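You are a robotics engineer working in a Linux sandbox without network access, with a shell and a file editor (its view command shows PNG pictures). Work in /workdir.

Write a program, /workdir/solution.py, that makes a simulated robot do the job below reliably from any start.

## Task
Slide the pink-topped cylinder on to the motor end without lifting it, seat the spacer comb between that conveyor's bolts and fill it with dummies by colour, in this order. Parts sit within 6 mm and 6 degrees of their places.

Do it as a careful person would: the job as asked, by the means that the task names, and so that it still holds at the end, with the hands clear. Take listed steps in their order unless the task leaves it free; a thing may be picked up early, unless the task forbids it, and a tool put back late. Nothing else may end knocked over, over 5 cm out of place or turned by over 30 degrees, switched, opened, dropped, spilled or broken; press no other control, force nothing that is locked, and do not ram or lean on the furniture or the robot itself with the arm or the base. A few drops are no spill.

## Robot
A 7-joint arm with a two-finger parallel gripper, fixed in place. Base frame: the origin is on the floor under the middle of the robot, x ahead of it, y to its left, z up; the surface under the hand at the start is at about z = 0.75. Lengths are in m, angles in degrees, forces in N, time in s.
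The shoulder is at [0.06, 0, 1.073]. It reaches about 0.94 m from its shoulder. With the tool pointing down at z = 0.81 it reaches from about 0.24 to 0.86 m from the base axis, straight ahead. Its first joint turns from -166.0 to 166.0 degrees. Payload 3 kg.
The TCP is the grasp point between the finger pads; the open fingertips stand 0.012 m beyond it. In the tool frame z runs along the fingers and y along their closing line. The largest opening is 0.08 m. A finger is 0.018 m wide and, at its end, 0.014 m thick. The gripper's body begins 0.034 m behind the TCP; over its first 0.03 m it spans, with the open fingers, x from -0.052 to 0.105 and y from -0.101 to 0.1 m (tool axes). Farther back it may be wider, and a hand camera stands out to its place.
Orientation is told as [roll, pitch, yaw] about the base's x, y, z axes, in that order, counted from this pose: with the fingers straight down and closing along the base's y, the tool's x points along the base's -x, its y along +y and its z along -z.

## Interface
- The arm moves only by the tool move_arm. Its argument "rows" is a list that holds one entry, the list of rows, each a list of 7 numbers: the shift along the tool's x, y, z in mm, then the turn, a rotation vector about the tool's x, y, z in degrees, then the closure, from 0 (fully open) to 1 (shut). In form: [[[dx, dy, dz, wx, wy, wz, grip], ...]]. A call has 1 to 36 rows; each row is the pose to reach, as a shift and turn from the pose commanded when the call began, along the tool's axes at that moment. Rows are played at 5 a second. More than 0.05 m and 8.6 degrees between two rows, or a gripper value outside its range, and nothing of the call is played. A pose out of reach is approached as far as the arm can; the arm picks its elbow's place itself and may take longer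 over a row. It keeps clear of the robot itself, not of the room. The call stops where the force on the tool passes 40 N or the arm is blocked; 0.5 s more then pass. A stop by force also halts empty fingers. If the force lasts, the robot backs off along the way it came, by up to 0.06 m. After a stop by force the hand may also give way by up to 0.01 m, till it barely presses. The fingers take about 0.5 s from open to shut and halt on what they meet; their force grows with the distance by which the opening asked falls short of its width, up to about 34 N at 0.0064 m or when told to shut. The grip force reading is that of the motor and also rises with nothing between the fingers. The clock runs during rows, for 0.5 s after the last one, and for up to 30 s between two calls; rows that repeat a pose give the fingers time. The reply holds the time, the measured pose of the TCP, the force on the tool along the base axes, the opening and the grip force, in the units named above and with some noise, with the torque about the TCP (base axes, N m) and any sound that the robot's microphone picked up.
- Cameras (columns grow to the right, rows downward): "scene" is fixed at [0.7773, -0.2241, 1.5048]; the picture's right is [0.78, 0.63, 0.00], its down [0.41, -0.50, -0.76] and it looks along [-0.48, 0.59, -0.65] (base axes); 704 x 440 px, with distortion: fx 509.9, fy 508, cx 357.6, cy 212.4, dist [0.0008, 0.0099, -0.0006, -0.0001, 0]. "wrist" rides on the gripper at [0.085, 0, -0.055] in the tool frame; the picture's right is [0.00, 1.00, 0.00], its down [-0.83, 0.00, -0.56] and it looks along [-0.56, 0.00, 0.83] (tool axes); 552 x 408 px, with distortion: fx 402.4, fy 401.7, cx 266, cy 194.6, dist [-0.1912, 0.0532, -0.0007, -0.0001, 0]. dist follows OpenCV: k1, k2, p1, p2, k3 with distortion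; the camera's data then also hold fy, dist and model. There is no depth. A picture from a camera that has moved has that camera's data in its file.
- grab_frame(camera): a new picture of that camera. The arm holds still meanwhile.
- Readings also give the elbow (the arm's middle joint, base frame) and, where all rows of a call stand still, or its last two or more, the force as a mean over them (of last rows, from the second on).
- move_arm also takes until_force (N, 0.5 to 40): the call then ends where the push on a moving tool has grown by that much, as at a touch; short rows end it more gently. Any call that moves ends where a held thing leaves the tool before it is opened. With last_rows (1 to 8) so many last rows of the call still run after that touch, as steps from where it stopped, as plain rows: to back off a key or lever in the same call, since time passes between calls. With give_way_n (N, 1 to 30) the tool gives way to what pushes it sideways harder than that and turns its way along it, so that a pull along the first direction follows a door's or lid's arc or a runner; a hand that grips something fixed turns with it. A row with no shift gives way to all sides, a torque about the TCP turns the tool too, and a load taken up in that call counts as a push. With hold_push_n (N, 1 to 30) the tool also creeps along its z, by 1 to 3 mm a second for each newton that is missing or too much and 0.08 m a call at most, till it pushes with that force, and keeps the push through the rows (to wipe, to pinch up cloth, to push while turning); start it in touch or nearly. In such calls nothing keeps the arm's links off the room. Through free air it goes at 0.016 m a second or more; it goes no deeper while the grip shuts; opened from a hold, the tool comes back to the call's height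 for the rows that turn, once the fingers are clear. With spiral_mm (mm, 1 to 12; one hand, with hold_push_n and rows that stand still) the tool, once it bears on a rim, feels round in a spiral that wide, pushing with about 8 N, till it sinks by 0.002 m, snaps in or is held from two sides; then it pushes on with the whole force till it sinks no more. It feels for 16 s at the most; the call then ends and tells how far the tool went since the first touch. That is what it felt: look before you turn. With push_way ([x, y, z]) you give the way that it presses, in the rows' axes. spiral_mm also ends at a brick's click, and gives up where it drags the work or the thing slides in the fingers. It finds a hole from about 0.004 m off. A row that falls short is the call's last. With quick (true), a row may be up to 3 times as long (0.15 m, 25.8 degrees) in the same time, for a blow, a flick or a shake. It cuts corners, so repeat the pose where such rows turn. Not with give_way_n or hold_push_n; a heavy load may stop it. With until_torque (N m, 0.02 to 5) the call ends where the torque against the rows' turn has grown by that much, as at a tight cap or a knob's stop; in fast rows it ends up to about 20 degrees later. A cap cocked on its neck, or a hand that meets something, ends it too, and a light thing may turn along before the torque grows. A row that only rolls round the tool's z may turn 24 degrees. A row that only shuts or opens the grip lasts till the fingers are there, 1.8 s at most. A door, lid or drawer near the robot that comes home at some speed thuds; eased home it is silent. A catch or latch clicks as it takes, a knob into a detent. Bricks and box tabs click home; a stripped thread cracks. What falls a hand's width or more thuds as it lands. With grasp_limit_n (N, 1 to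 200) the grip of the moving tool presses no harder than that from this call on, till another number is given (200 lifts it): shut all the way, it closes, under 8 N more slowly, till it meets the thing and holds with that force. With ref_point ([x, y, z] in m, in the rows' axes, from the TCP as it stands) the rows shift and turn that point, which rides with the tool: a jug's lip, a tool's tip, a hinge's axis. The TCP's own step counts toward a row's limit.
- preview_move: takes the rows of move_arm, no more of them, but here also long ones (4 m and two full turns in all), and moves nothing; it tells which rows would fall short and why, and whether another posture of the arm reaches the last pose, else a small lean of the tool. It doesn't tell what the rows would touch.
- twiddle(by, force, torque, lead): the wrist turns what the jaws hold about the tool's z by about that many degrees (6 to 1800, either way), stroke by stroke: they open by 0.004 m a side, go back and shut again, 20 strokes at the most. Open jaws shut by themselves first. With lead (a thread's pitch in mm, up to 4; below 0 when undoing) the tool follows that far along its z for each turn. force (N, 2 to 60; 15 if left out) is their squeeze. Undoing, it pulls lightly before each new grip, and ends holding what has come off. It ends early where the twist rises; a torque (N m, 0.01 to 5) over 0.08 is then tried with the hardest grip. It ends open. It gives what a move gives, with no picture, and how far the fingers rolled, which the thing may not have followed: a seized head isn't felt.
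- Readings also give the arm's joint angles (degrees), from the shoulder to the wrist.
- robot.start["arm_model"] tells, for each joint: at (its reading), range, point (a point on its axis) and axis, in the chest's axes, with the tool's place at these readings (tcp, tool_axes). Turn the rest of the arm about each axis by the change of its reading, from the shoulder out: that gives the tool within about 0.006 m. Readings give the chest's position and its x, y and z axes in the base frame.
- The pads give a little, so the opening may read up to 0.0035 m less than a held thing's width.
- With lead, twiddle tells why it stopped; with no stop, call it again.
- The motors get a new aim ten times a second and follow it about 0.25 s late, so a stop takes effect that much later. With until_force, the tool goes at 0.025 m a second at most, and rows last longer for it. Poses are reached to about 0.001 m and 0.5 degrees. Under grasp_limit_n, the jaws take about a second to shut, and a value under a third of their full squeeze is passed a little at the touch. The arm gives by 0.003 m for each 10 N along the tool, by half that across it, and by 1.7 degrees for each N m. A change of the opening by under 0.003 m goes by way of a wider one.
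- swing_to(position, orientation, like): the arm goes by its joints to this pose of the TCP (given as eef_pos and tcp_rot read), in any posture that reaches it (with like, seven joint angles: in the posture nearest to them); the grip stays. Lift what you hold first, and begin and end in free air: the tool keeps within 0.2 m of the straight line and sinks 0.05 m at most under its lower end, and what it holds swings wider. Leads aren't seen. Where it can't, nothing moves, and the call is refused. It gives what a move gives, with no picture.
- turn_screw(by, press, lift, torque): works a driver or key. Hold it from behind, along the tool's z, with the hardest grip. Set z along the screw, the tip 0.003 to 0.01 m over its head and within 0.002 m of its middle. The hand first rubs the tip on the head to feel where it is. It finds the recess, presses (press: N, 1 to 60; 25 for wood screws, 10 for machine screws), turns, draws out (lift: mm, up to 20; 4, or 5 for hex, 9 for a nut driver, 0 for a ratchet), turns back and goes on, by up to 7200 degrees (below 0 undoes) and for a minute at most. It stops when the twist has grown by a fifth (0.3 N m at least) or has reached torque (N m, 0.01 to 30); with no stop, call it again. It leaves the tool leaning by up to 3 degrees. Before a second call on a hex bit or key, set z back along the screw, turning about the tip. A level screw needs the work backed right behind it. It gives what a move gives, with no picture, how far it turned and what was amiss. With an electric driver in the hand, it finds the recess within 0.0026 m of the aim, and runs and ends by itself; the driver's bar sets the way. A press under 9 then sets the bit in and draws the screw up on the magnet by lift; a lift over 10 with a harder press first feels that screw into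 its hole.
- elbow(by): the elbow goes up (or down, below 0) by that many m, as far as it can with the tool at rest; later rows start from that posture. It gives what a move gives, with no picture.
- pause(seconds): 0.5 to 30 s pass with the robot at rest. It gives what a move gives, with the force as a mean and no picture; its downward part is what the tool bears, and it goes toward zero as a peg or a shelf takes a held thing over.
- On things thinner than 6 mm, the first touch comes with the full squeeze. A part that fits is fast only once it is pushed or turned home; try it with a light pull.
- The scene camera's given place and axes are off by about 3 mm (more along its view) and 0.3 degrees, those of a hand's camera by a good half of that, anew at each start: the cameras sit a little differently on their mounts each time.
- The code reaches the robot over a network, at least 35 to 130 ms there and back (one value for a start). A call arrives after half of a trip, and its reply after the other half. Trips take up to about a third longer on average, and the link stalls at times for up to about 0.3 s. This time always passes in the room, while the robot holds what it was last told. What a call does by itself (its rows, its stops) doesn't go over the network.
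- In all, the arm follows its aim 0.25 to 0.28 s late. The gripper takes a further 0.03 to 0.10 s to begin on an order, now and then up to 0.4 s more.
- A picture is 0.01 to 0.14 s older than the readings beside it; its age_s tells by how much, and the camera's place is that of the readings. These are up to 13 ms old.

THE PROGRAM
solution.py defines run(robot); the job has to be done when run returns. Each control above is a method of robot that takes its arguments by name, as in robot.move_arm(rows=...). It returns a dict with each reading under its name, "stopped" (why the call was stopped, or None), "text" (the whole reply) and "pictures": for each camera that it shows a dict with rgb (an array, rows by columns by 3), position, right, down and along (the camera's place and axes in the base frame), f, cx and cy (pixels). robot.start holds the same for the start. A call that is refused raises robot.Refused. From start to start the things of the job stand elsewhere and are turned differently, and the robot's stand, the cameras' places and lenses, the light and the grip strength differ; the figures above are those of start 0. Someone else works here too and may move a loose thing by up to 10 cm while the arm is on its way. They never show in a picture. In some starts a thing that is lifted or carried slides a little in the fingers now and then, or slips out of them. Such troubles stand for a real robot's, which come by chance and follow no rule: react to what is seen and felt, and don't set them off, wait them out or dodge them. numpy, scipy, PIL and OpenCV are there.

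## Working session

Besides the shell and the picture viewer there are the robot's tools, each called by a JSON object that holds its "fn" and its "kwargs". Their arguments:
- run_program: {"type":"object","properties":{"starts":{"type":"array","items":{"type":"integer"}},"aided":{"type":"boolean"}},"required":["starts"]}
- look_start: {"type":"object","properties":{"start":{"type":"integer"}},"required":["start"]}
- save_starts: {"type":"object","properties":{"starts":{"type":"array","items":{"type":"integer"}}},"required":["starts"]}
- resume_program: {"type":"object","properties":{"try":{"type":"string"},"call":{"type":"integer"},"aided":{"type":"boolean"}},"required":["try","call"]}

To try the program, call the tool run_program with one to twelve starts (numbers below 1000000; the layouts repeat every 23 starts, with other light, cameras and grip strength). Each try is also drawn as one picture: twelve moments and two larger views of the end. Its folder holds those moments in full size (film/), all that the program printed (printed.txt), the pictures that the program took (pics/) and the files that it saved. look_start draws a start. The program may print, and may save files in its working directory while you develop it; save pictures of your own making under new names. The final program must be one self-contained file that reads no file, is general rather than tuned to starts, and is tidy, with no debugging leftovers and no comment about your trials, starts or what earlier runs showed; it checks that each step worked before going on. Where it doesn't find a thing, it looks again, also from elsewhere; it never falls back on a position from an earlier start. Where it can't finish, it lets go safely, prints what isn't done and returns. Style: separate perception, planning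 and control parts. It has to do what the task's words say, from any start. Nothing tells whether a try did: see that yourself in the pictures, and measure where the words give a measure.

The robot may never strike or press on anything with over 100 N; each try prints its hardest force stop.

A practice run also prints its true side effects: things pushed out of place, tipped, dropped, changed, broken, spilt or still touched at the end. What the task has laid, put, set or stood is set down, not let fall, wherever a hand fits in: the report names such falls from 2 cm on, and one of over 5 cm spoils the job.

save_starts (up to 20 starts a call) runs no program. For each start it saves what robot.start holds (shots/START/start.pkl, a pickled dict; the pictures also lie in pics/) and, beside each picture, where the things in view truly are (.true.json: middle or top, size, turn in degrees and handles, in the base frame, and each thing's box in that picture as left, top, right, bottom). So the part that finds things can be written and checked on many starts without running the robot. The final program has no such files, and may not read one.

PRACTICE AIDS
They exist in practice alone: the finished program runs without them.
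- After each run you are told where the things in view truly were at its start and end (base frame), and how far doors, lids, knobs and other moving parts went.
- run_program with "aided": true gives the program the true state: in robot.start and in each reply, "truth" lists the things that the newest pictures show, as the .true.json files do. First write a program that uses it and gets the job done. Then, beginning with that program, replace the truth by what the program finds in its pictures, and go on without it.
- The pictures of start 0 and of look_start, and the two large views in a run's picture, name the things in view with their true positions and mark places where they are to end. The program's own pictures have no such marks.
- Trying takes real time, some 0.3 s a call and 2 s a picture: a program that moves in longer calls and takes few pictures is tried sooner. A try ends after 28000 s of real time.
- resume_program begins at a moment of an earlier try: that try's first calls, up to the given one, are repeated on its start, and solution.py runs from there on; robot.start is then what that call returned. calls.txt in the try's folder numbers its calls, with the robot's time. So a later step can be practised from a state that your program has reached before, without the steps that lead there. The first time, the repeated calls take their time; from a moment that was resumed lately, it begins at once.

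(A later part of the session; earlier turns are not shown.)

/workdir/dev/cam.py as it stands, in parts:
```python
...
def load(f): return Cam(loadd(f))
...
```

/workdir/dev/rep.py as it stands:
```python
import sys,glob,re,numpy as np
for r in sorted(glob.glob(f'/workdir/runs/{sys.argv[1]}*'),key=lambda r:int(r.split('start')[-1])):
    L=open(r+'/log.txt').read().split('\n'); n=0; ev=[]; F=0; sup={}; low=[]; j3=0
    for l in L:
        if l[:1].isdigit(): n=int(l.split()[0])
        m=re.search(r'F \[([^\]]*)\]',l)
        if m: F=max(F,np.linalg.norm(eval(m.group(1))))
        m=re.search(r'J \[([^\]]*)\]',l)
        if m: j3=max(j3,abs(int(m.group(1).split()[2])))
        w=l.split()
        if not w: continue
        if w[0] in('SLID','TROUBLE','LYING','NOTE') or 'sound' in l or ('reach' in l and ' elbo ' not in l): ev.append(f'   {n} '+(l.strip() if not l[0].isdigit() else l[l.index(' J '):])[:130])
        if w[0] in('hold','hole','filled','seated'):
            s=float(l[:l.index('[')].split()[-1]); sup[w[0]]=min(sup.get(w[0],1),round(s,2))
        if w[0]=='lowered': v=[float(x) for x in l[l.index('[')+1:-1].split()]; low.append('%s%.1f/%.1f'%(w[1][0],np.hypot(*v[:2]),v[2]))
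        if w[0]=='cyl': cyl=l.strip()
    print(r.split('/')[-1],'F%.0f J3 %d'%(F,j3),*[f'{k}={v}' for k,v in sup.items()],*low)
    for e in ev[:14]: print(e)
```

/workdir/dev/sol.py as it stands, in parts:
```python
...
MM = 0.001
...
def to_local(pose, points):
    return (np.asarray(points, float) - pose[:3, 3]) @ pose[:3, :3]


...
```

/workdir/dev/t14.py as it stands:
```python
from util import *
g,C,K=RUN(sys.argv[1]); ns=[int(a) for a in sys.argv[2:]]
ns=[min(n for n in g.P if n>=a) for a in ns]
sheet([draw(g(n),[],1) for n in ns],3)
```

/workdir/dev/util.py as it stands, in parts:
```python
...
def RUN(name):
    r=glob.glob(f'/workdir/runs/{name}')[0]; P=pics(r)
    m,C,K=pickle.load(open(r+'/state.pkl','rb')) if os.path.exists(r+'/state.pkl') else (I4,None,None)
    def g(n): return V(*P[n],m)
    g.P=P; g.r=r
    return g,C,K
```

{"fn": "run_program", "kwargs": {"starts": [9,16,21,7,14,25,26,27]}}

```text
start 9: the program ran to its end; ended at 367 s after 223 calls; force stops 0; side effects: none; picture: runs/039_start9/film.png
truly, at the start (base frame, m): pink-topped cylinder middle [0.361, 0.699, 0.864], turned -45.0 degrees; spacer comb middle [0.257, 0.475, 0.771], turned -55.0 degrees; red dummy middle [0.418, 0.334, 0.785], turned 122.0 degrees; purple dummy middle [0.575, 0.197, 0.785], turned -67.0 degrees; purple dummy middle [0.517, 0.335, 0.785], turned 111.0 degrees; red dummy middle [0.45, 0.271, 0.785], turned -166.0 degrees
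truly, at the end (base frame, m): pink-topped cylinder middle [0.658, 0.401, 0.864], turned -45.0 degrees; spacer comb middle [0.51, 0.546, 0.852], turned -45.0 degrees; red dummy middle [0.435, 0.621, 0.864], turned 147.0 degrees; purple dummy middle [0.536, 0.52, 0.864], turned -72.0 degrees; purple dummy middle [0.484, 0.573, 0.864], turned 126.0 degrees; red dummy middle [0.584, 0.472, 0.864], turned -172.0 degrees; pink-spot cap middle [0.658, 0.401, 0.896], turned -45.0 degrees; front idler wheel middle [0.34, 0.707, 0.801], turned to 0.0 degrees (shut 0.0, open 360.0); control lead middle [0.754, 0.418, 0.788]; pin note middle [0.758, 0.319, 0.75], its own corners [[0.712, 0.331, 0.75], [0.787, 0.281, 0.75], [0.804, 0.307, 0.75], [0.73, 0.357, 0.75]], 100% lying open; speed table note middle [0.7, 0.246, 0.751], its own corners [[0.628, 0.244, 0.75], [0.698, 0.174, 0.75], [0.772, 0.248, 0.75], [0.702, 0.319, 0.75]], 100% lying open; rear drive wheel middle [0.846, 0.558, 0.801], turned to 0.0 degrees (shut 0.0, open 360.0); rear idler wheel middle [0.513, 0.892, 0.801], turned to 0.0 degrees (shut 0.0, open 360.0)
truly, parts that move: front drive wheel turns from 0 (shut) to 360 (open) degrees: 0 at the start, 0 to 0 on the way, 0 at the end; power switch turns from -11 (shut) to 11 (open) degrees: 11 at the start, 11 to 11 on the way, 11 at the end; front belt selector turns from -45 (shut) to 45 (open) degrees: 0 at the start, 0 to 0 on the way, 0 at the end; rear belt selector turns from -45 (shut) to 45 (open) degrees: 0 at the start, 0 to 0 on the way, 0 at the end; rear drive wheel turns from 0 (shut) to 360 (open) degrees: 0 at the start, 0 to 0 on the way, 0 at the end; front idler wheel turns from 0 (shut) to 360 (open) degrees: 0 at the start, 0 to 0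 on the way, 0 at the end; rear idler wheel turns from 0 (shut) to 360 (open) degrees: 0 at the start, 0 to 0 on the way, 0 at the end; speed dial turns from 0 (shut) to 180 (open) degrees: 90 at the start, 90 to 90 on the way, 90 at the end
While trying to seat the comb: the comb is no longer where it was seen.
The job is done.

start 16: the program ran to its end; ended at 350 s after 217 calls; force stops 0; side effects: none; picture: runs/039_start16/film.png
truly, at the start (base frame, m): pink-topped cylinder middle [0.432, 0.699, 0.864], turned -45.0 degrees; spacer comb middle [0.375, 0.547, 0.771], turned -45.0 degrees; red dummy middle [0.4, 0.386, 0.785], turned -131.0 degrees; purple dummy middle [0.586, 0.14, 0.785], turned 143.0 degrees; purple dummy middle [0.577, 0.343, 0.785], turned 153.0 degrees; red dummy middle [0.535, 0.212, 0.785], turned -173.0 degrees
truly, at the end (base frame, m): pink-topped cylinder middle [0.728, 0.399, 0.864], turned -45.0 degrees; spacer comb middle [0.582, 0.545, 0.852], turned -45.0 degrees; red dummy middle [0.507, 0.62, 0.864], turned -136.0 degrees; purple dummy middle [0.607, 0.519, 0.864], turned 137.0 degrees; purple dummy middle [0.556, 0.572, 0.864], turned 168.0 degrees; red dummy middle [0.656, 0.472, 0.864], turned 179.0 degrees; front idler wheel middle [0.411, 0.707, 0.801], turned to 0.0 degrees (shut 0.0, open 360.0); control lead middle [0.825, 0.418, 0.788]; speed table note middle [0.771, 0.246, 0.751], its own corners [[0.698, 0.244, 0.75], [0.769, 0.174, 0.75], [0.843, 0.248, 0.75], [0.773, 0.319, 0.75]], 100% lying open; rear drive wheel middle [0.917, 0.558, 0.801], turned to 0.0 degrees (shut 0.0, open 360.0); rear idler wheel middle [0.583, 0.892, 0.801], turned to 0.0 degrees (shut 0.0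, open 360.0)
truly, parts that move: front drive wheel turns from 0 (shut) to 360 (open) degrees: 0 at the start, 0 to 0 on the way, 0 at the end; power switch turns from -11 (shut) to 11 (open) degrees: 11 at the start, 11 to 11 on the way, 11 at the end; front belt selector turns from -45 (shut) to 45 (open) degrees: 0 at the start, 0 to 0 on the way, 0 at the end; rear belt selector turns from -45 (shut) to 45 (open) degrees: 0 at the start, 0 to 0 on the way, 0 at the end; rear drive wheel turns from 0 (shut) to 360 (open) degrees: 0 at the start, 0 to 0 on the way, 0 at the end; front idler wheel turns from 0 (shut) to 360 (open) degrees: 0 at the start, 0 to 0 on the way, 0 at the end; rear idler wheel turns from 0 (shut) to 360 (open) degrees: 0 at the start, 0 to 0 on the way, 0 at the end; speed dial turns from 0 (shut) to 180 (open) degrees: 90 at the start, 90 to 90 on the way, 90 at the end
The job is done.

start 21: the program ran to its end; ended at 336 s after 218 calls; force stops 0; side effects: none; picture: runs/039_start21/film.png
truly, at the start (base frame, m): pink-topped cylinder middle [0.431, 0.558, 0.864], turned -45.0 degrees; spacer comb middle [0.383, 0.382, 0.771], turned -47.0 degrees; red dummy middle [0.332, 0.291, 0.785], turned 156.0 degrees; purple dummy middle [0.519, 0.139, 0.785], turned 49.0 degrees; purple dummy middle [0.529, 0.217, 0.785], turned 57.0 degrees; red dummy middle [0.666, 0.073, 0.785], turned 54.0 degrees; pink-spot cap middle [0.431, 0.558, 0.896], turned -45.0 degrees; front drive wheel middle [0.747, 0.23, 0.801], turned to 0.0 degrees (shut 0.0, open 360.0)
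truly, at the end (base frame, m): pink-topped cylinder middle [0.728, 0.259, 0.864], turned -45.0 degrees; spacer comb middle [0.581, 0.403, 0.852], turned -45.0 degrees; red dummy middle [0.507, 0.478, 0.864], turned 150.0 degrees; purple dummy middle [0.608, 0.378, 0.864], turned 44.0 degrees; purple dummy middle [0.554, 0.43, 0.864], turned 52.0 degrees; red dummy middle [0.656, 0.33, 0.864], turned 49.0 degrees; pink-spot cap middle [0.728, 0.259, 0.896], turned -45.0 degrees; front idler wheel middle [0.411, 0.566, 0.801], turned to 0.0 degrees (shut 0.0, open 360.0); sensor lead middle [0.751, 0.217, 0.759]; control lead middle [0.825, 0.277, 0.788]; pin note middle [0.829, 0.178, 0.75], its own corners [[0.783, 0.19, 0.75], [0.858, 0.14, 0.75], [0.875, 0.166, 0.75], [0.8, 0.216, 0.75]], 100% lying open; speed table note middle [0.771, 0.105, 0.751], its own corners [[0.698, 0.103, 0.75], [0.769, 0.032, 0.75], [0.843, 0.107, 0.75], [0.772, 0.177, 0.75]], 100% lying open; rear drive wheel middle [0.917, 0.417, 0.801], turned to 0.0 degrees (shut 0.0, open 360.0); rear idler wheel middle [0.583, 0.75, 0.801], turned to 0.0 degrees (shut 0.0, open 360.0)
truly, parts that move: front drive wheel turns from 0 (shut) to 360 (open) degrees: 0 at the start, 0 to 0 on the way, 0 at the end; power switch turns from -11 (shut) to 11 (open) degrees: 11 at the start, 11 to 11 on the way, 11 at the end; front belt selector turns from -45 (shut) to 45 (open) degrees: 0 at the start, 0 to 0 on the way, 0 at the end; rear belt selector turns from -45 (shut) to 45 (open) degrees: 0 at the start, 0 to 0 on the way, 0 at the end; rear drive wheel turns from 0 (shut) to 360 (open) degrees: 0 at the start, 0 to 0 on the way, 0 at the end; front idler wheel turns from 0 (shut) to 360 (open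) degrees: 0 at the start, 0 to 0 on the way, 0 at the end; rear idler wheel turns from 0 (shut) to 360 (open) degrees: 0 at the start, 0 to 0 on the way, 0 at the end; speed dial turns from 0 (shut) to 180 (open) degrees: 90 at the start, 90 to 90 on the way, 90 at the end
The job is done.

start 7: the program ran to its end; ended at 549 s after 341 calls; force stops 0; side effects: none; picture: runs/039_start7/film.png
truly, at the start (base frame, m): pink-topped cylinder middle [0.65, 0.139, 0.864], turned -90.0 degrees; spacer comb middle [0.499, 0.054, 0.771], turned -89.0 degrees; red dummy middle [0.476, -0.181, 0.785], turned 119.0 degrees; purple dummy middle [0.382, -0.121, 0.785], turned -144.0 degrees; purple dummy middle [0.399, 0.031, 0.785], turned 162.0 degrees; red dummy middle [0.486, -0.318, 0.785], turned 118.0 degrees; front drive wheel middle [0.641, -0.316, 0.801], turned to 0.0 degrees (shut 0.0, open 360.0); front belt selector middle [0.546, -0.522, 0.802], turned to 0.0 degrees (shut -45.0, open 45.0); speed table note middle [0.569, -0.421, 0.751], its own corners [[0.517, -0.371, 0.75], [0.516, -0.471, 0.75], [0.621, -0.471, 0.75], [0.622, -0.371, 0.75]], 100% lying open; sensor lead middle [0.634, -0.328, 0.759]; power switch middle [0.609, -0.51, 0.796], turned to 11.0 degrees (shut -11.0, open 11.0); rear belt selector middle [0.546, -0.588, 0.802], turned to 0.0 degrees (shut -45.0, open 45.0); pin note middle [0.662, -0.411, 0.75], its own corners [[0.638, -0.369, 0.75], [0.655, -0.458, 0.75], [0.686, -0.452, 0.75], [0.668, -0.363, 0.75]], 100% lying open; control lead middle [0.729, -0.337, 0.788]
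truly, at the end (base frame, m): pink-topped cylinder middle [0.649, -0.282, 0.864], turned -90.0 degrees; spacer comb middle [0.646, -0.076, 0.852], turned -90.0 degrees; red dummy middle [0.647, 0.03, 0.864], turned 127.0 degrees; purple dummy middle [0.646, -0.038, 0.864], turned 138.0 degrees; purple dummy middle [0.647, -0.112, 0.864], turned 87.0 degrees; red dummy middle [0.647, -0.18, 0.864], turned 119.0 degrees; pink-spot cap middle [0.649, -0.282, 0.896], turned -90.0 degrees; front idler wheel middle [0.641, 0.159, 0.801], turned to 0.0 degrees (shut 0.0, open 360.0); front drive wheel middle [0.641, -0.316, 0.801], turned to 0.0 degrees (shut 0.0, open 360.0); sensor lead middle [0.634, -0.328, 0.759]; control lead middle [0.729, -0.337, 0.788]; pin note middle [0.662, -0.411, 0.75], its own corners [[0.638, -0.369, 0.75], [0.655, -0.458, 0.75], [0.686, -0.452, 0.75], [0.668, -0.363, 0.75]], 100% lying open; speed table note middle [0.569, -0.421, 0.751], its own corners [[0.517, -0.371, 0.75], [0.516, -0.471, 0.75], [0.621, -0.471, 0.75], [0.622, -0.371, 0.75]], 100% lying open; rear drive wheel middle [0.893, -0.304, 0.801], turned to 0.0 degrees (shut 0.0, open 360.0); rear idler wheel middle [0.893, 0.168, 0.801], turned to 0.0 degrees (shut 0.0, open 360.0)
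truly, parts that move: front drive wheel turns from 0 (shut) to 360 (open) degrees: 0 at the start, 0 to 0 on the way, 0 at the end; front belt selector turns from -45 (shut) to 45 (open) degrees: 0 at the start, 0 to 0 on the way, 0 at the end; power switch turns from -11 (shut) to 11 (open) degrees: 11 at the start, 11 to 11 on the way, 11 at the end; rear belt selector turns from -45 (shut) to 45 (open) degrees: 0 at the start, 0 to 0 on the way, 0 at the end; rear drive wheel turns from 0 (shut) to 360 (open) degrees: 0 at the start, 0 to 0 on the way, 0 at the end; front idler wheel turns from 0 (shut) to 360 (open) degrees: 0 at the start, 0 to 0 on the way, 0 at the end; rear idler wheel turns from 0 (shut) to 360 (open) degrees: 0 at the start, 0 to 0 on the way, 0 at the end; speed dial turns from 0 (shut) to 180 (open) degrees: 90 at the start, 90 to 90 on the way, 90 at the end
While trying to fill the comb: the purple dummy is no longer where it was seen.
While trying to fill the comb: stopped in row 8: the held thing left the tool; the commanded pose is now the measured one.
While trying to fill the comb: stopped in row 5: the held thing left the tool; the commanded pose is now the measured one.
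The job is done.

start 14: the program ran to its end; ended at 505 s after 313 calls; force stops 0; side effects: none; picture: runs/039_start14/film.png
truly, at the start (base frame, m): pink-topped cylinder middle [0.467, 0.593, 0.864], turned -45.0 degrees; spacer comb middle [0.368, 0.392, 0.771], turned -46.0 degrees; red dummy middle [0.588, 0.194, 0.785], turned -7.0 degrees; purple dummy middle [0.516, 0.214, 0.785], turned -48.0 degrees; purple dummy middle [0.552, 0.323, 0.785], turned -135.0 degrees; red dummy middle [0.738, 0.056, 0.785], turned -129.0 degrees
truly, at the end (base frame, m): pink-topped cylinder middle [0.763, 0.294, 0.864], turned -45.0 degrees; spacer comb middle [0.616, 0.44, 0.852], turned -45.0 degrees; red dummy middle [0.543, 0.515, 0.864], turned 20.0 degrees; purple dummy middle [0.642, 0.414, 0.864], turned -127.0 degrees; purple dummy middle [0.592, 0.466, 0.864], turned -83.0 degrees; red dummy middle [0.692, 0.367, 0.864], turned -134.0 degrees; pink-spot cap middle [0.763, 0.294, 0.896], turned -45.0 degrees; front idler wheel middle [0.446, 0.601, 0.801], turned to 0.0 degrees (shut 0.0, open 360.0); control lead middle [0.86, 0.313, 0.788]; speed table note middle [0.806, 0.14, 0.751], its own corners [[0.734, 0.139, 0.75], [0.804, 0.068, 0.75], [0.879, 0.142, 0.75], [0.808, 0.213, 0.75]], 100% lying open; rear drive wheel middle [0.952, 0.452, 0.801], turned to 0.0 degrees (shut 0.0, open 360.0); rear idler wheel middle [0.618, 0.786, 0.801], turned to 0.0 degrees (shut 0.0, open 360.0)
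truly, parts that move: front drive wheel turns from 0 (shut) to 360 (open) degrees: 0 at the start, 0 to 0 on the way, 0 at the end; power switch turns from -11 (shut) to 11 (open) degrees: 11 at the start, 11 to 11 on the way, 11 at the end; front belt selector turns from -45 (shut) to 45 (open) degrees: 0 at the start, 0 to 0 on the way, 0 at the end; rear belt selector turns from -45 (shut) to 45 (open) degrees: 0 at the start, 0 to 0 on the way, 0 at the end; rear drive wheel turns from 0 (shut) to 360 (open) degrees: 0 at the start, 0 to 0 on the way, 0 at the end; front idler wheel turns from 0 (shut) to 360 (open) degrees: 0 at the start, 0 to 0 on the way, 0 at the end; rear idler wheel turns from 0 (shut) to 360 (open) degrees: 0 at the start, 0 to 0 on the way, 0 at the end; speed dial turns from 0 (shut) to 180 (open) degrees: 90 at the start, 90 to 90 on the way, 90 at the end
While trying to fill the comb: stopped in row 8: the held thing left the tool; the commanded pose is now the measured one.
While trying to fill the comb: the red dummy is no longer where it was seen.
While trying to fill the comb: stopped in row 5: the held thing left the tool; the commanded pose is now the measured one.
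The job is done.

start 25: the program ran to its end; ended at 345 s after 215 calls; force stops 0; side effects: none; picture: runs/039_start25/film.png
truly, at the start (base frame, m): pink-topped cylinder middle [0.432, 0.628, 0.864], turned -45.0 degrees; spacer comb middle [0.3, 0.364, 0.771], turned 139.0 degrees; red dummy middle [0.485, 0.324, 0.785], turned -34.0 degrees; purple dummy middle [0.579, 0.139, 0.785], turned -89.0 degrees; purple dummy middle [0.639, 0.206, 0.785], turned 158.0 degrees; red dummy middle [0.48, 0.215, 0.785], turned 167.0 degrees; pink-spot cap middle [0.432, 0.628, 0.896], turned -45.0 degrees; front idler wheel middle [0.411, 0.636, 0.801], turned to 0.0 degrees (shut 0.0, open 360.0)
truly, at the end (base frame, m): pink-topped cylinder middle [0.728, 0.329, 0.864], turned -45.0 degrees; spacer comb middle [0.581, 0.474, 0.852], turned 135.0 degrees; red dummy middle [0.507, 0.549, 0.864], turned -39.0 degrees; purple dummy middle [0.608, 0.449, 0.864], turned -94.0 degrees; purple dummy middle [0.554, 0.501, 0.864], turned 163.0 degrees; red dummy middle [0.655, 0.401, 0.864], turned 163.0 degrees; pink-spot cap middle [0.728, 0.329, 0.896], turned -45.0 degrees; front drive wheel middle [0.747, 0.3, 0.801], turned to 0.0 degrees (shut 0.0, open 360.0); sensor lead middle [0.751, 0.287, 0.759]; control lead middle [0.825, 0.348, 0.788]; pin note middle [0.829, 0.248, 0.75], its own corners [[0.783, 0.261, 0.75], [0.858, 0.21, 0.75], [0.875, 0.236, 0.75], [0.8, 0.286, 0.75]], 100% lying open; speed table note middle [0.771, 0.175, 0.751], its own corners [[0.698, 0.174, 0.75], [0.769, 0.103, 0.75], [0.843, 0.177, 0.75], [0.773, 0.248, 0.75]], 100% lying open; rear drive wheel middle [0.917, 0.487, 0.801], turned to 0.0 degrees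 (shut 0.0, open 360.0); rear idler wheel middle [0.583, 0.821, 0.801], turned to 0.0 degrees (shut 0.0, open 360.0)
truly, parts that move: front idler wheel turns from 0 (shut) to 360 (open) degrees: 0 at the start, 0 to 0 on the way, 0 at the end; front drive wheel turns from 0 (shut) to 360 (open) degrees: 0 at the start, 0 to 0 on the way, 0 at the end; power switch turns from -11 (shut) to 11 (open) degrees: 11 at the start, 11 to 11 on the way, 11 at the end; front belt selector turns from -45 (shut) to 45 (open) degrees: 0 at the start, 0 to 0 on the way, 0 at the end; rear belt selector turns from -45 (shut) to 45 (open) degrees: 0 at the start, 0 to 0 on the way, 0 at the end; rear drive wheel turns from 0 (shut) to 360 (open) degrees: 0 at the start, 0 to 0 on the way, 0 at the end; rear idler wheel turns from 0 (shut) to 360 (open) degrees: 0 at the start, 0 to 0 on the way, 0 at the end; jog button slides from 0 (shut) to 3 (open) mm: -0 at the start, -0 to -0 on the way, -0 at the end
The job is done.

start 26: the program ran to its end; ended at 340 s after 222 calls; force stops 0; side effects: none; picture: runs/039_start26/film.png
truly, at the start (base frame, m): pink-topped cylinder middle [0.467, 0.593, 0.864], turned -45.0 degrees; spacer comb middle [0.401, 0.414, 0.771], turned -44.0 degrees; red dummy middle [0.522, 0.237, 0.785], turned 43.0 degrees; purple dummy middle [0.661, 0.031, 0.785], turned -26.0 degrees; purple dummy middle [0.668, 0.142, 0.785], turned -32.0 degrees; red dummy middle [0.557, 0.166, 0.785], turned -53.0 degrees
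truly, at the end (base frame, m): pink-topped cylinder middle [0.764, 0.293, 0.864], turned -45.0 degrees; spacer comb middle [0.616, 0.439, 0.852], turned -45.0 degrees; red dummy middle [0.541, 0.514, 0.864], turned 58.0 degrees; purple dummy middle [0.642, 0.413, 0.864], turned -31.0 degrees; purple dummy middle [0.589, 0.466, 0.864], turned -37.0 degrees; red dummy middle [0.69, 0.366, 0.864], turned -57.0 degrees; pink-spot cap middle [0.764, 0.293, 0.896], turned -45.0 degrees; front drive wheel middle [0.782, 0.265, 0.801], turned to 0.0 degrees (shut 0.0, open 360.0); sensor lead middle [0.786, 0.252, 0.759]; control lead middle [0.86, 0.312, 0.788]; pin note middle [0.864, 0.213, 0.75], its own corners [[0.818, 0.225, 0.75], [0.893, 0.175, 0.75], [0.91, 0.201, 0.75], [0.836, 0.251, 0.75]], 100% lying open; speed table note middle [0.806, 0.14, 0.751], its own corners [[0.734, 0.138, 0.75], [0.804, 0.068, 0.75], [0.879, 0.142, 0.75], [0.808, 0.212, 0.75]], 100% lying open; rear drive wheel middle [0.952, 0.452, 0.801], turned to 0.0 degrees (shut 0.0, open 360.0); rear idler wheel middle [0.619, 0.786, 0.801], turned to 0.0 degrees (shut 0.0, open 360.0)
truly, parts that move: front drive wheel turns from 0 (shut) to 360 (open) degrees: 0 at the start, 0 to 0 on the way, 0 at the end; power switch turns from -11 (shut) to 11 (open) degrees: 11 at the start, 11 to 11 on the way, 11 at the end; front belt selector turns from -45 (shut) to 45 (open) degrees: 0 at the start, 0 to 0 on the way, 0 at the end; rear belt selector turns from -45 (shut) to 45 (open) degrees: 0 at the start, 0 to 0 on the way, 0 at the end; rear drive wheel turns from 0 (shut) to 360 (open) degrees: 0 at the start, 0 to 0 on the way, 0 at the end; front idler wheel turns from 0 (shut) to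 360 (open) degrees: 0 at the start, 0 to 0 on the way, 0 at the end; rear idler wheel turns from 0 (shut) to 360 (open) degrees: 0 at the start, 0 to 0 on the way, 0 at the end
The job is done.

start 27: the program ran to its end; ended at 445 s after 269 calls; force stops 0; side effects: none; picture: runs/039_start27/film.png
truly, at the start (base frame, m): pink-topped cylinder middle [0.502, 0.628, 0.864], turned -45.0 degrees; spacer comb middle [0.411, 0.42, 0.771], turned -53.0 degrees; red dummy middle [0.755, 0.119, 0.785], turned -145.0 degrees; purple dummy middle [0.594, 0.144, 0.785], turned -25.0 degrees; purple dummy middle [0.678, 0.196, 0.785], turned -86.0 degrees; red dummy middle [0.552, 0.29, 0.785], turned -142.0 degrees
truly, at the end (base frame, m): pink-topped cylinder middle [0.799, 0.329, 0.864], turned -46.0 degrees; spacer comb middle [0.652, 0.475, 0.852], turned -45.0 degrees; red dummy middle [0.578, 0.55, 0.864], turned -150.0 degrees; purple dummy middle [0.678, 0.45, 0.864], turned -30.0 degrees; purple dummy middle [0.625, 0.502, 0.864], turned -90.0 degrees; red dummy middle [0.726, 0.402, 0.864], turned -122.0 degrees; pink-spot cap middle [0.799, 0.329, 0.896], turned -46.0 degrees; front drive wheel middle [0.818, 0.301, 0.801], turned to 0.0 degrees (shut 0.0, open 360.0); sensor lead middle [0.821, 0.288, 0.759]; control lead middle [0.895, 0.348, 0.788]; pin note middle [0.9, 0.249, 0.75], its own corners [[0.854, 0.261, 0.75], [0.928, 0.211, 0.75], [0.946, 0.237, 0.75], [0.871, 0.287, 0.75]], 100% lying open; speed table note middle [0.841, 0.176, 0.751], its own corners [[0.769, 0.174, 0.75], [0.84, 0.103, 0.75], [0.914, 0.177, 0.75], [0.843, 0.248, 0.75]], 100% lying open; rear drive wheel middle [0.988, 0.488,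 0.801], turned to 0.0 degrees (shut 0.0, open 360.0); rear idler wheel middle [0.654, 0.821, 0.801], turned to 0.0 degrees (shut 0.0, open 360.0)
truly, parts that move: front drive wheel turns from 0 (shut) to 360 (open) degrees: 0 at the start, 0 to 0 on the way, 0 at the end; power switch turns from -11 (shut) to 11 (open) degrees: 11 at the start, 11 to 11 on the way, 11 at the end; front belt selector turns from -45 (shut) to 45 (open) degrees: 0 at the start, 0 to 0 on the way, 0 at the end; rear belt selector turns from -45 (shut) to 45 (open) degrees: 0 at the start, 0 to 0 on the way, 0 at the end; rear drive wheel turns from 0 (shut) to 360 (open) degrees: 0 at the start, 0 to 0 on the way, 0 at the end; front idler wheel turns from 0 (shut) to 360 (open) degrees: 0 at the start, 0 to 0 on the way, 0 at the end; rear idler wheel turns from 0 (shut) to 360 (open) degrees: 0 at the start, 0 to 0 on the way, 0 at the end
While trying to fill the comb: stopped in row 15: the held thing left the tool; the commanded pose is now the measured one.
The job is done.
```

```bash
cd /workdir/dev && python rep.py 039 | cut -c1-120; cat > slips.py <<'E'
from util import *
for r in sorted(glob.glob(f'/workdir/runs/{sys.argv[1]}*')):
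    m,C,K=pickle.load(open(r+'/state.pkl','rb')); L=open(r+'/log.txt').read().split('\n'); want=False
    for l in L:
        if l[:1].isdigit() and ('left the' in l or 'thud' in l):
            p=np.array(re.search(r' t [\d.]+ \[([^\]]*)\]',l).group(1).split(),float)*MM
            print(r.split('/')[-1],l.split()[:3],(to_local(C,p)/MM).round()); want=True
        if want and l.startswith('    dummies'): print('     ',re.sub(r'\s+',' ',l.replace('array','').replace("'",'').replace('.',''))[9:170]); want=False
E
python slips.py 039
```

```text
039_start7 F6 J3 61 hold=0.41 seated=1 hole=1 filled=0.8 c0.2/0.1 r0.2/-0.1 r0.3/-0.0 p0.6/-0.1 p0.9/-0.2
   98 SLID 0.6667 113 0.8142 [ -0.35  -8.14 -27.55  -0.04   0.21  -0.  ]
   122 TROUBLE the purple dummy is no longer where it was seen
   146 TROUBLE stopped in row 8: the held thing left the tool; the commanded pose is now the measured one
   228 LYING [  37.26 -154.45  -75.54   50.   -250.    -75.45]
   232 SLID 0.551 55 1.0 [-0.46  0.08 -2.01 -1.69 -0.09  0.  ]
   248 TROUBLE stopped in row 5: the held thing left the tool; the commanded pose is now the measured one
   267 LYING [  48.72 -249.57  -75.52   50.   -250.    -75.45]
   288 SLID 0.4068 61 1.0 [ 0.37  0.54 -2.07 -0.14  0.03  0.  ]
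039_start9 F4 J3 40 hold=0.79 seated=0.08 hole=1 filled=0.87 c0.3/-0.1 p0.4/0.1 r0.8/-0.2 r0.4/0.0 p0.5/-0.0
   53 TROUBLE the comb is no longer where it was seen
039_start14 F4 J3 45 hold=0.65 seated=1 hole=1 filled=0.88 c0.9/0.2 p2.0/0.0 r1.0/0.5 r1.5/0.0 p0.6/0.4
   97 SLID 0.6508 114 1.0 [ -1.45  -3.57 -29.08  -0.11   0.31   0.  ]
   128 TROUBLE stopped in row 8: the held thing left the tool; the commanded pose is now the measured one
   142 TROUBLE the red dummy is no longer where it was seen
   225 LYING [  10.63 -196.65  -75.72   50.   -250.    -75.45]
   226 TROUBLE stopped in row 5: the held thing left the tool; the commanded pose is now the measured one
   247 LYING [  16.58 -183.34  -75.9    50.   -250.    -75.45]
   249 SLID 0.6731 52 1.0 [-0.05  0.28  1.9  -0.18  0.03  0.  ]
   251 SLID 0.6727 51 1.0 [-0.42 -0.03 -1.51 -0.2  -0.02 -0.  ]
039_start16 F4 J3 49 hold=0.65 seated=1 hole=1 filled=0.75 c0.9/0.0 p0.6/-0.1 r0.5/0.1 r0.7/0.1 p0.4/-0.5
   164 SLID 0.6452 110 0.8 [ -1.    -4.29 -26.6   -0.12   0.66   0.  ]
039_start21 F4 J3 38 hold=0.82 seated=1 hole=1 filled=0.87 c0.2/-0.0 p0.5/0.1 p0.6/0.2 r0.8/0.4 r0.2/-0.2
039_start25 F4 J3 41 hold=0.82 seated=1 hole=1 filled=0.81 c0.5/0.1 r0.4/-0.2 p0.4/0.1 r0.5/0.0 p1.2/-0.1
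039_start26 F3 J3 45 hold=0.73 seated=1 hole=1 filled=0.85 c0.3/-0.4 r0.3/0.0 r0.5/0.1 p0.5/-0.2 p0.5/-0.1
039_start27 F4 J3 40 hold=0.82 seated=1 hole=1 filled=0.83 c0.6/0.2 p0.3/0.1 p0.7/0.2 r0.5/0.4 r0.5/0.2
   94 TROUBLE stopped in row 15: the held thing left the tool; the commanded pose is now the measured one
   203 LYING [ -91.48 -156.19  -76.11   50.   -250.    -75.45]
   205 SLID 0.8654 56 0.9821 [ 0.04 -0.01 -2.22  0.52 -0.13 -0.  ]
   207 SLID 0.8769 55 1.0 [-1.06 -0.41  1.37  0.02 -0.   -0.  ]
   225 SLID 1.0 59 1.0 [ 0.29 -1.51 -0.75 -0.14 -0.47  0.  ]
039_start14 ['128', 'move', '8'] [  38. -147.   74.]
      [(red, ([ 154, -194, -60]), 0, 1), (purple, ([ 11, -198, -75]), 89, 1), (red, ([ 356, -186, -60]), 0, 1)]
039_start14 ['226', 'move', '5'] [  10. -198.  -24.]
      [(purple, ([ 18, -184, -75]), 88, 1)]
039_start27 ['94', 'move', '15'] [-101. -151.  -16.]
      [(red, ([ 325, -180, -60]), 0, 1), (red, ([ -91, -156, -76]), 88, 1), (purple, ([ 216, -179, -60]), 0, 1), (purple, ([ 193, -275, -60]), 0, 1)]
039_start7 ['146', 'move', '8'] [ -36. -150.   75.]
      [(purple, ([ 87, -336, -60]), 0, 1), (purple, ([ 38, -154, -75]), 89, 1), (red, ([ 243, -161, -60]), 0, 1)]
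039_start7 ['248', 'move', '5'] [  33. -251.  -36.]
      [(purple, ([ 49, -250, -75]), 90, 1)]
```

```bash
cd /workdir/dev && for a in "14 92 106" "16 161 172"; do set -- $a; sed -n "/^$2 /,/^$3 /p" ../runs/039_start$1/log.txt | sed -e 's/J \[[^]]*\]//' -e 's/T \[[^]]*\]//' | grep -v grab_ | cut -c1-130; echo; done; python t14.py 039_start14 95 97 100
```

```text
    confirm 89 1.0 1.0 [-0.13 -0.38 -0.   -0.   -0.   -0.  ]
93 move 3 {'grasp_limit_n': 200} t 157.6 [551.8 322.4 800.6] [0.3, 0.2, 60.3] F [-0.7, 0.2, 0.4]  w 0.0387 39.6   
94 move 4  t 159.0 [552.4 321.9 828.3] [0.2, 0.2, 60.3] F [-0.7, -0.5, -0.3]  w 0.0387 39.9   
    hold 0.0387 60 0.95 [ 0.41  0.32 -0.02 -0.   -0.   -0.  ]
96 move 10  t 161.7 [483.1 358.9 830. ] [0.1, 0.0, 105.6] F [-0.4, -0.2, 2.1]  w 0.0379 40.1   
    hold 0.0379 63 0.6508 [-1.38 -3.44 -0.   -0.    0.   -0.  ]
    SLID 0.6508 114 1.0 [ -1.45  -3.57 -29.08  -0.11   0.31   0.  ]
98 move 11  t 164.7 [483.5 361.2 949.5] [0.2, 0.0, 105.5] F [0.6, 0.0, -0.3]  w 0.0379 39.9   
    hold 0.0379 114 1.0 [ 0.09 -0.02  0.11 -0.    0.   -0.  ]
100 move 13  t 168.0 [587.6 467.9 948.6] [-0.4, 0.0, 105.5] F [-0.1, -0.1, -0.9]  w 0.0379 39.6   
    hold 0.0379 114 0.8772 [-0.1  -0.05 -0.27 -0.    0.    0.  ]
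    hole 172 1.0 [-0.2   0.24  0.    0.    0.    0.01]
103 move 3  t 169.5 [589.7 469.  934.7] [-0.4, 0.0, 105.5] F [-0.6, -0.2, -0.1]  w 0.0379 40.4   
104 move 27 {'until_force': 5} t 174.5 [591.5 468.5 908.9] [-0.1, 0.1, 105.3] F [-0.7, 0.4, 0.2]  w 0.0379 40.0  stopped in row 22
    lowered purple dummy [ 1.91 -0.68  0.01 -0.01 -0.09 -0.07]
105 move 3  t 175.9 [591.5 468.5 908.9] [-0.2, 0.1, 105.3] F [0.2, -0.1, -0.2]  w 0.0551 0.1   
106 move 6  t 177.7 [592.6 468.6 973. ] [-0.1, 0.1, 105.3] F [-0.4, 1.0, 0.6]  w 0.0551 0.1   

    hold 0.0389 60 1.0 [-0.74  0.09  0.04 -0.   -0.   -0.  ]
162 move 13  t 268.2 [549.7 364.9 828.4] [-0.1, 0.1, 105.2] F [-0.5, 0.2, 0.4]  w 0.0378 31.8   
163 elbo  {'by': 0.2} t 269.3 [549.5 365.1 828.5] [-0.1, 0.1, 105.2] F [0.7, -0.5, 0.3]  w 0.0378 32.1   {'out of reach, approache
    hold 0.0378 62 0.6452 [-0.86 -4.05 -0.   -0.    0.   -0.  ]
    SLID 0.6452 110 0.8 [ -1.    -4.29 -26.6   -0.12   0.66   0.  ]
165 move 10  t 272.1 [548.  367.4 947.3] [-0.6, -0.2, 105.2] F [-0.5, 0.0, -0.4]  w 0.0378 31.4   
    hold 0.0378 110 0.8 [ 0.24  0.11 -0.07 -0.    0.    0.  ]
167 move 13  t 275.6 [653.6 474.6 946.7] [-0.6, -0.2, 105.2] F [-0.1, 0.4, -1.2]  w 0.0378 31.7   
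    hold 0.0378 110 0.8727 [-0.22  0.21 -0.78  0.    0.    0.  ]
    hole 123 1.0 [ 0.73 -0.06  0.   -0.   -0.    0.04]
170 move 3  t 277.1 [655.2 474.4 932.2] [-0.5, -0.2, 105.2] F [0.6, -0.2, -0.4]  w 0.0378 31.9   
171 move 2  t 278.2 [655.2 474.5 932.5] [-0.6, -0.2, 105.2] F [-0.2, -0.4, 0.0]  w 0.0378 31.8   
172 move 26 {'until_force': 5} t 282.9 [654.7 475.4 907.5] [-0.6, -0.2, 105.2] F [0.3, 0.0, 0.6]  w 0.0378 31.2  stopped in row 21
```

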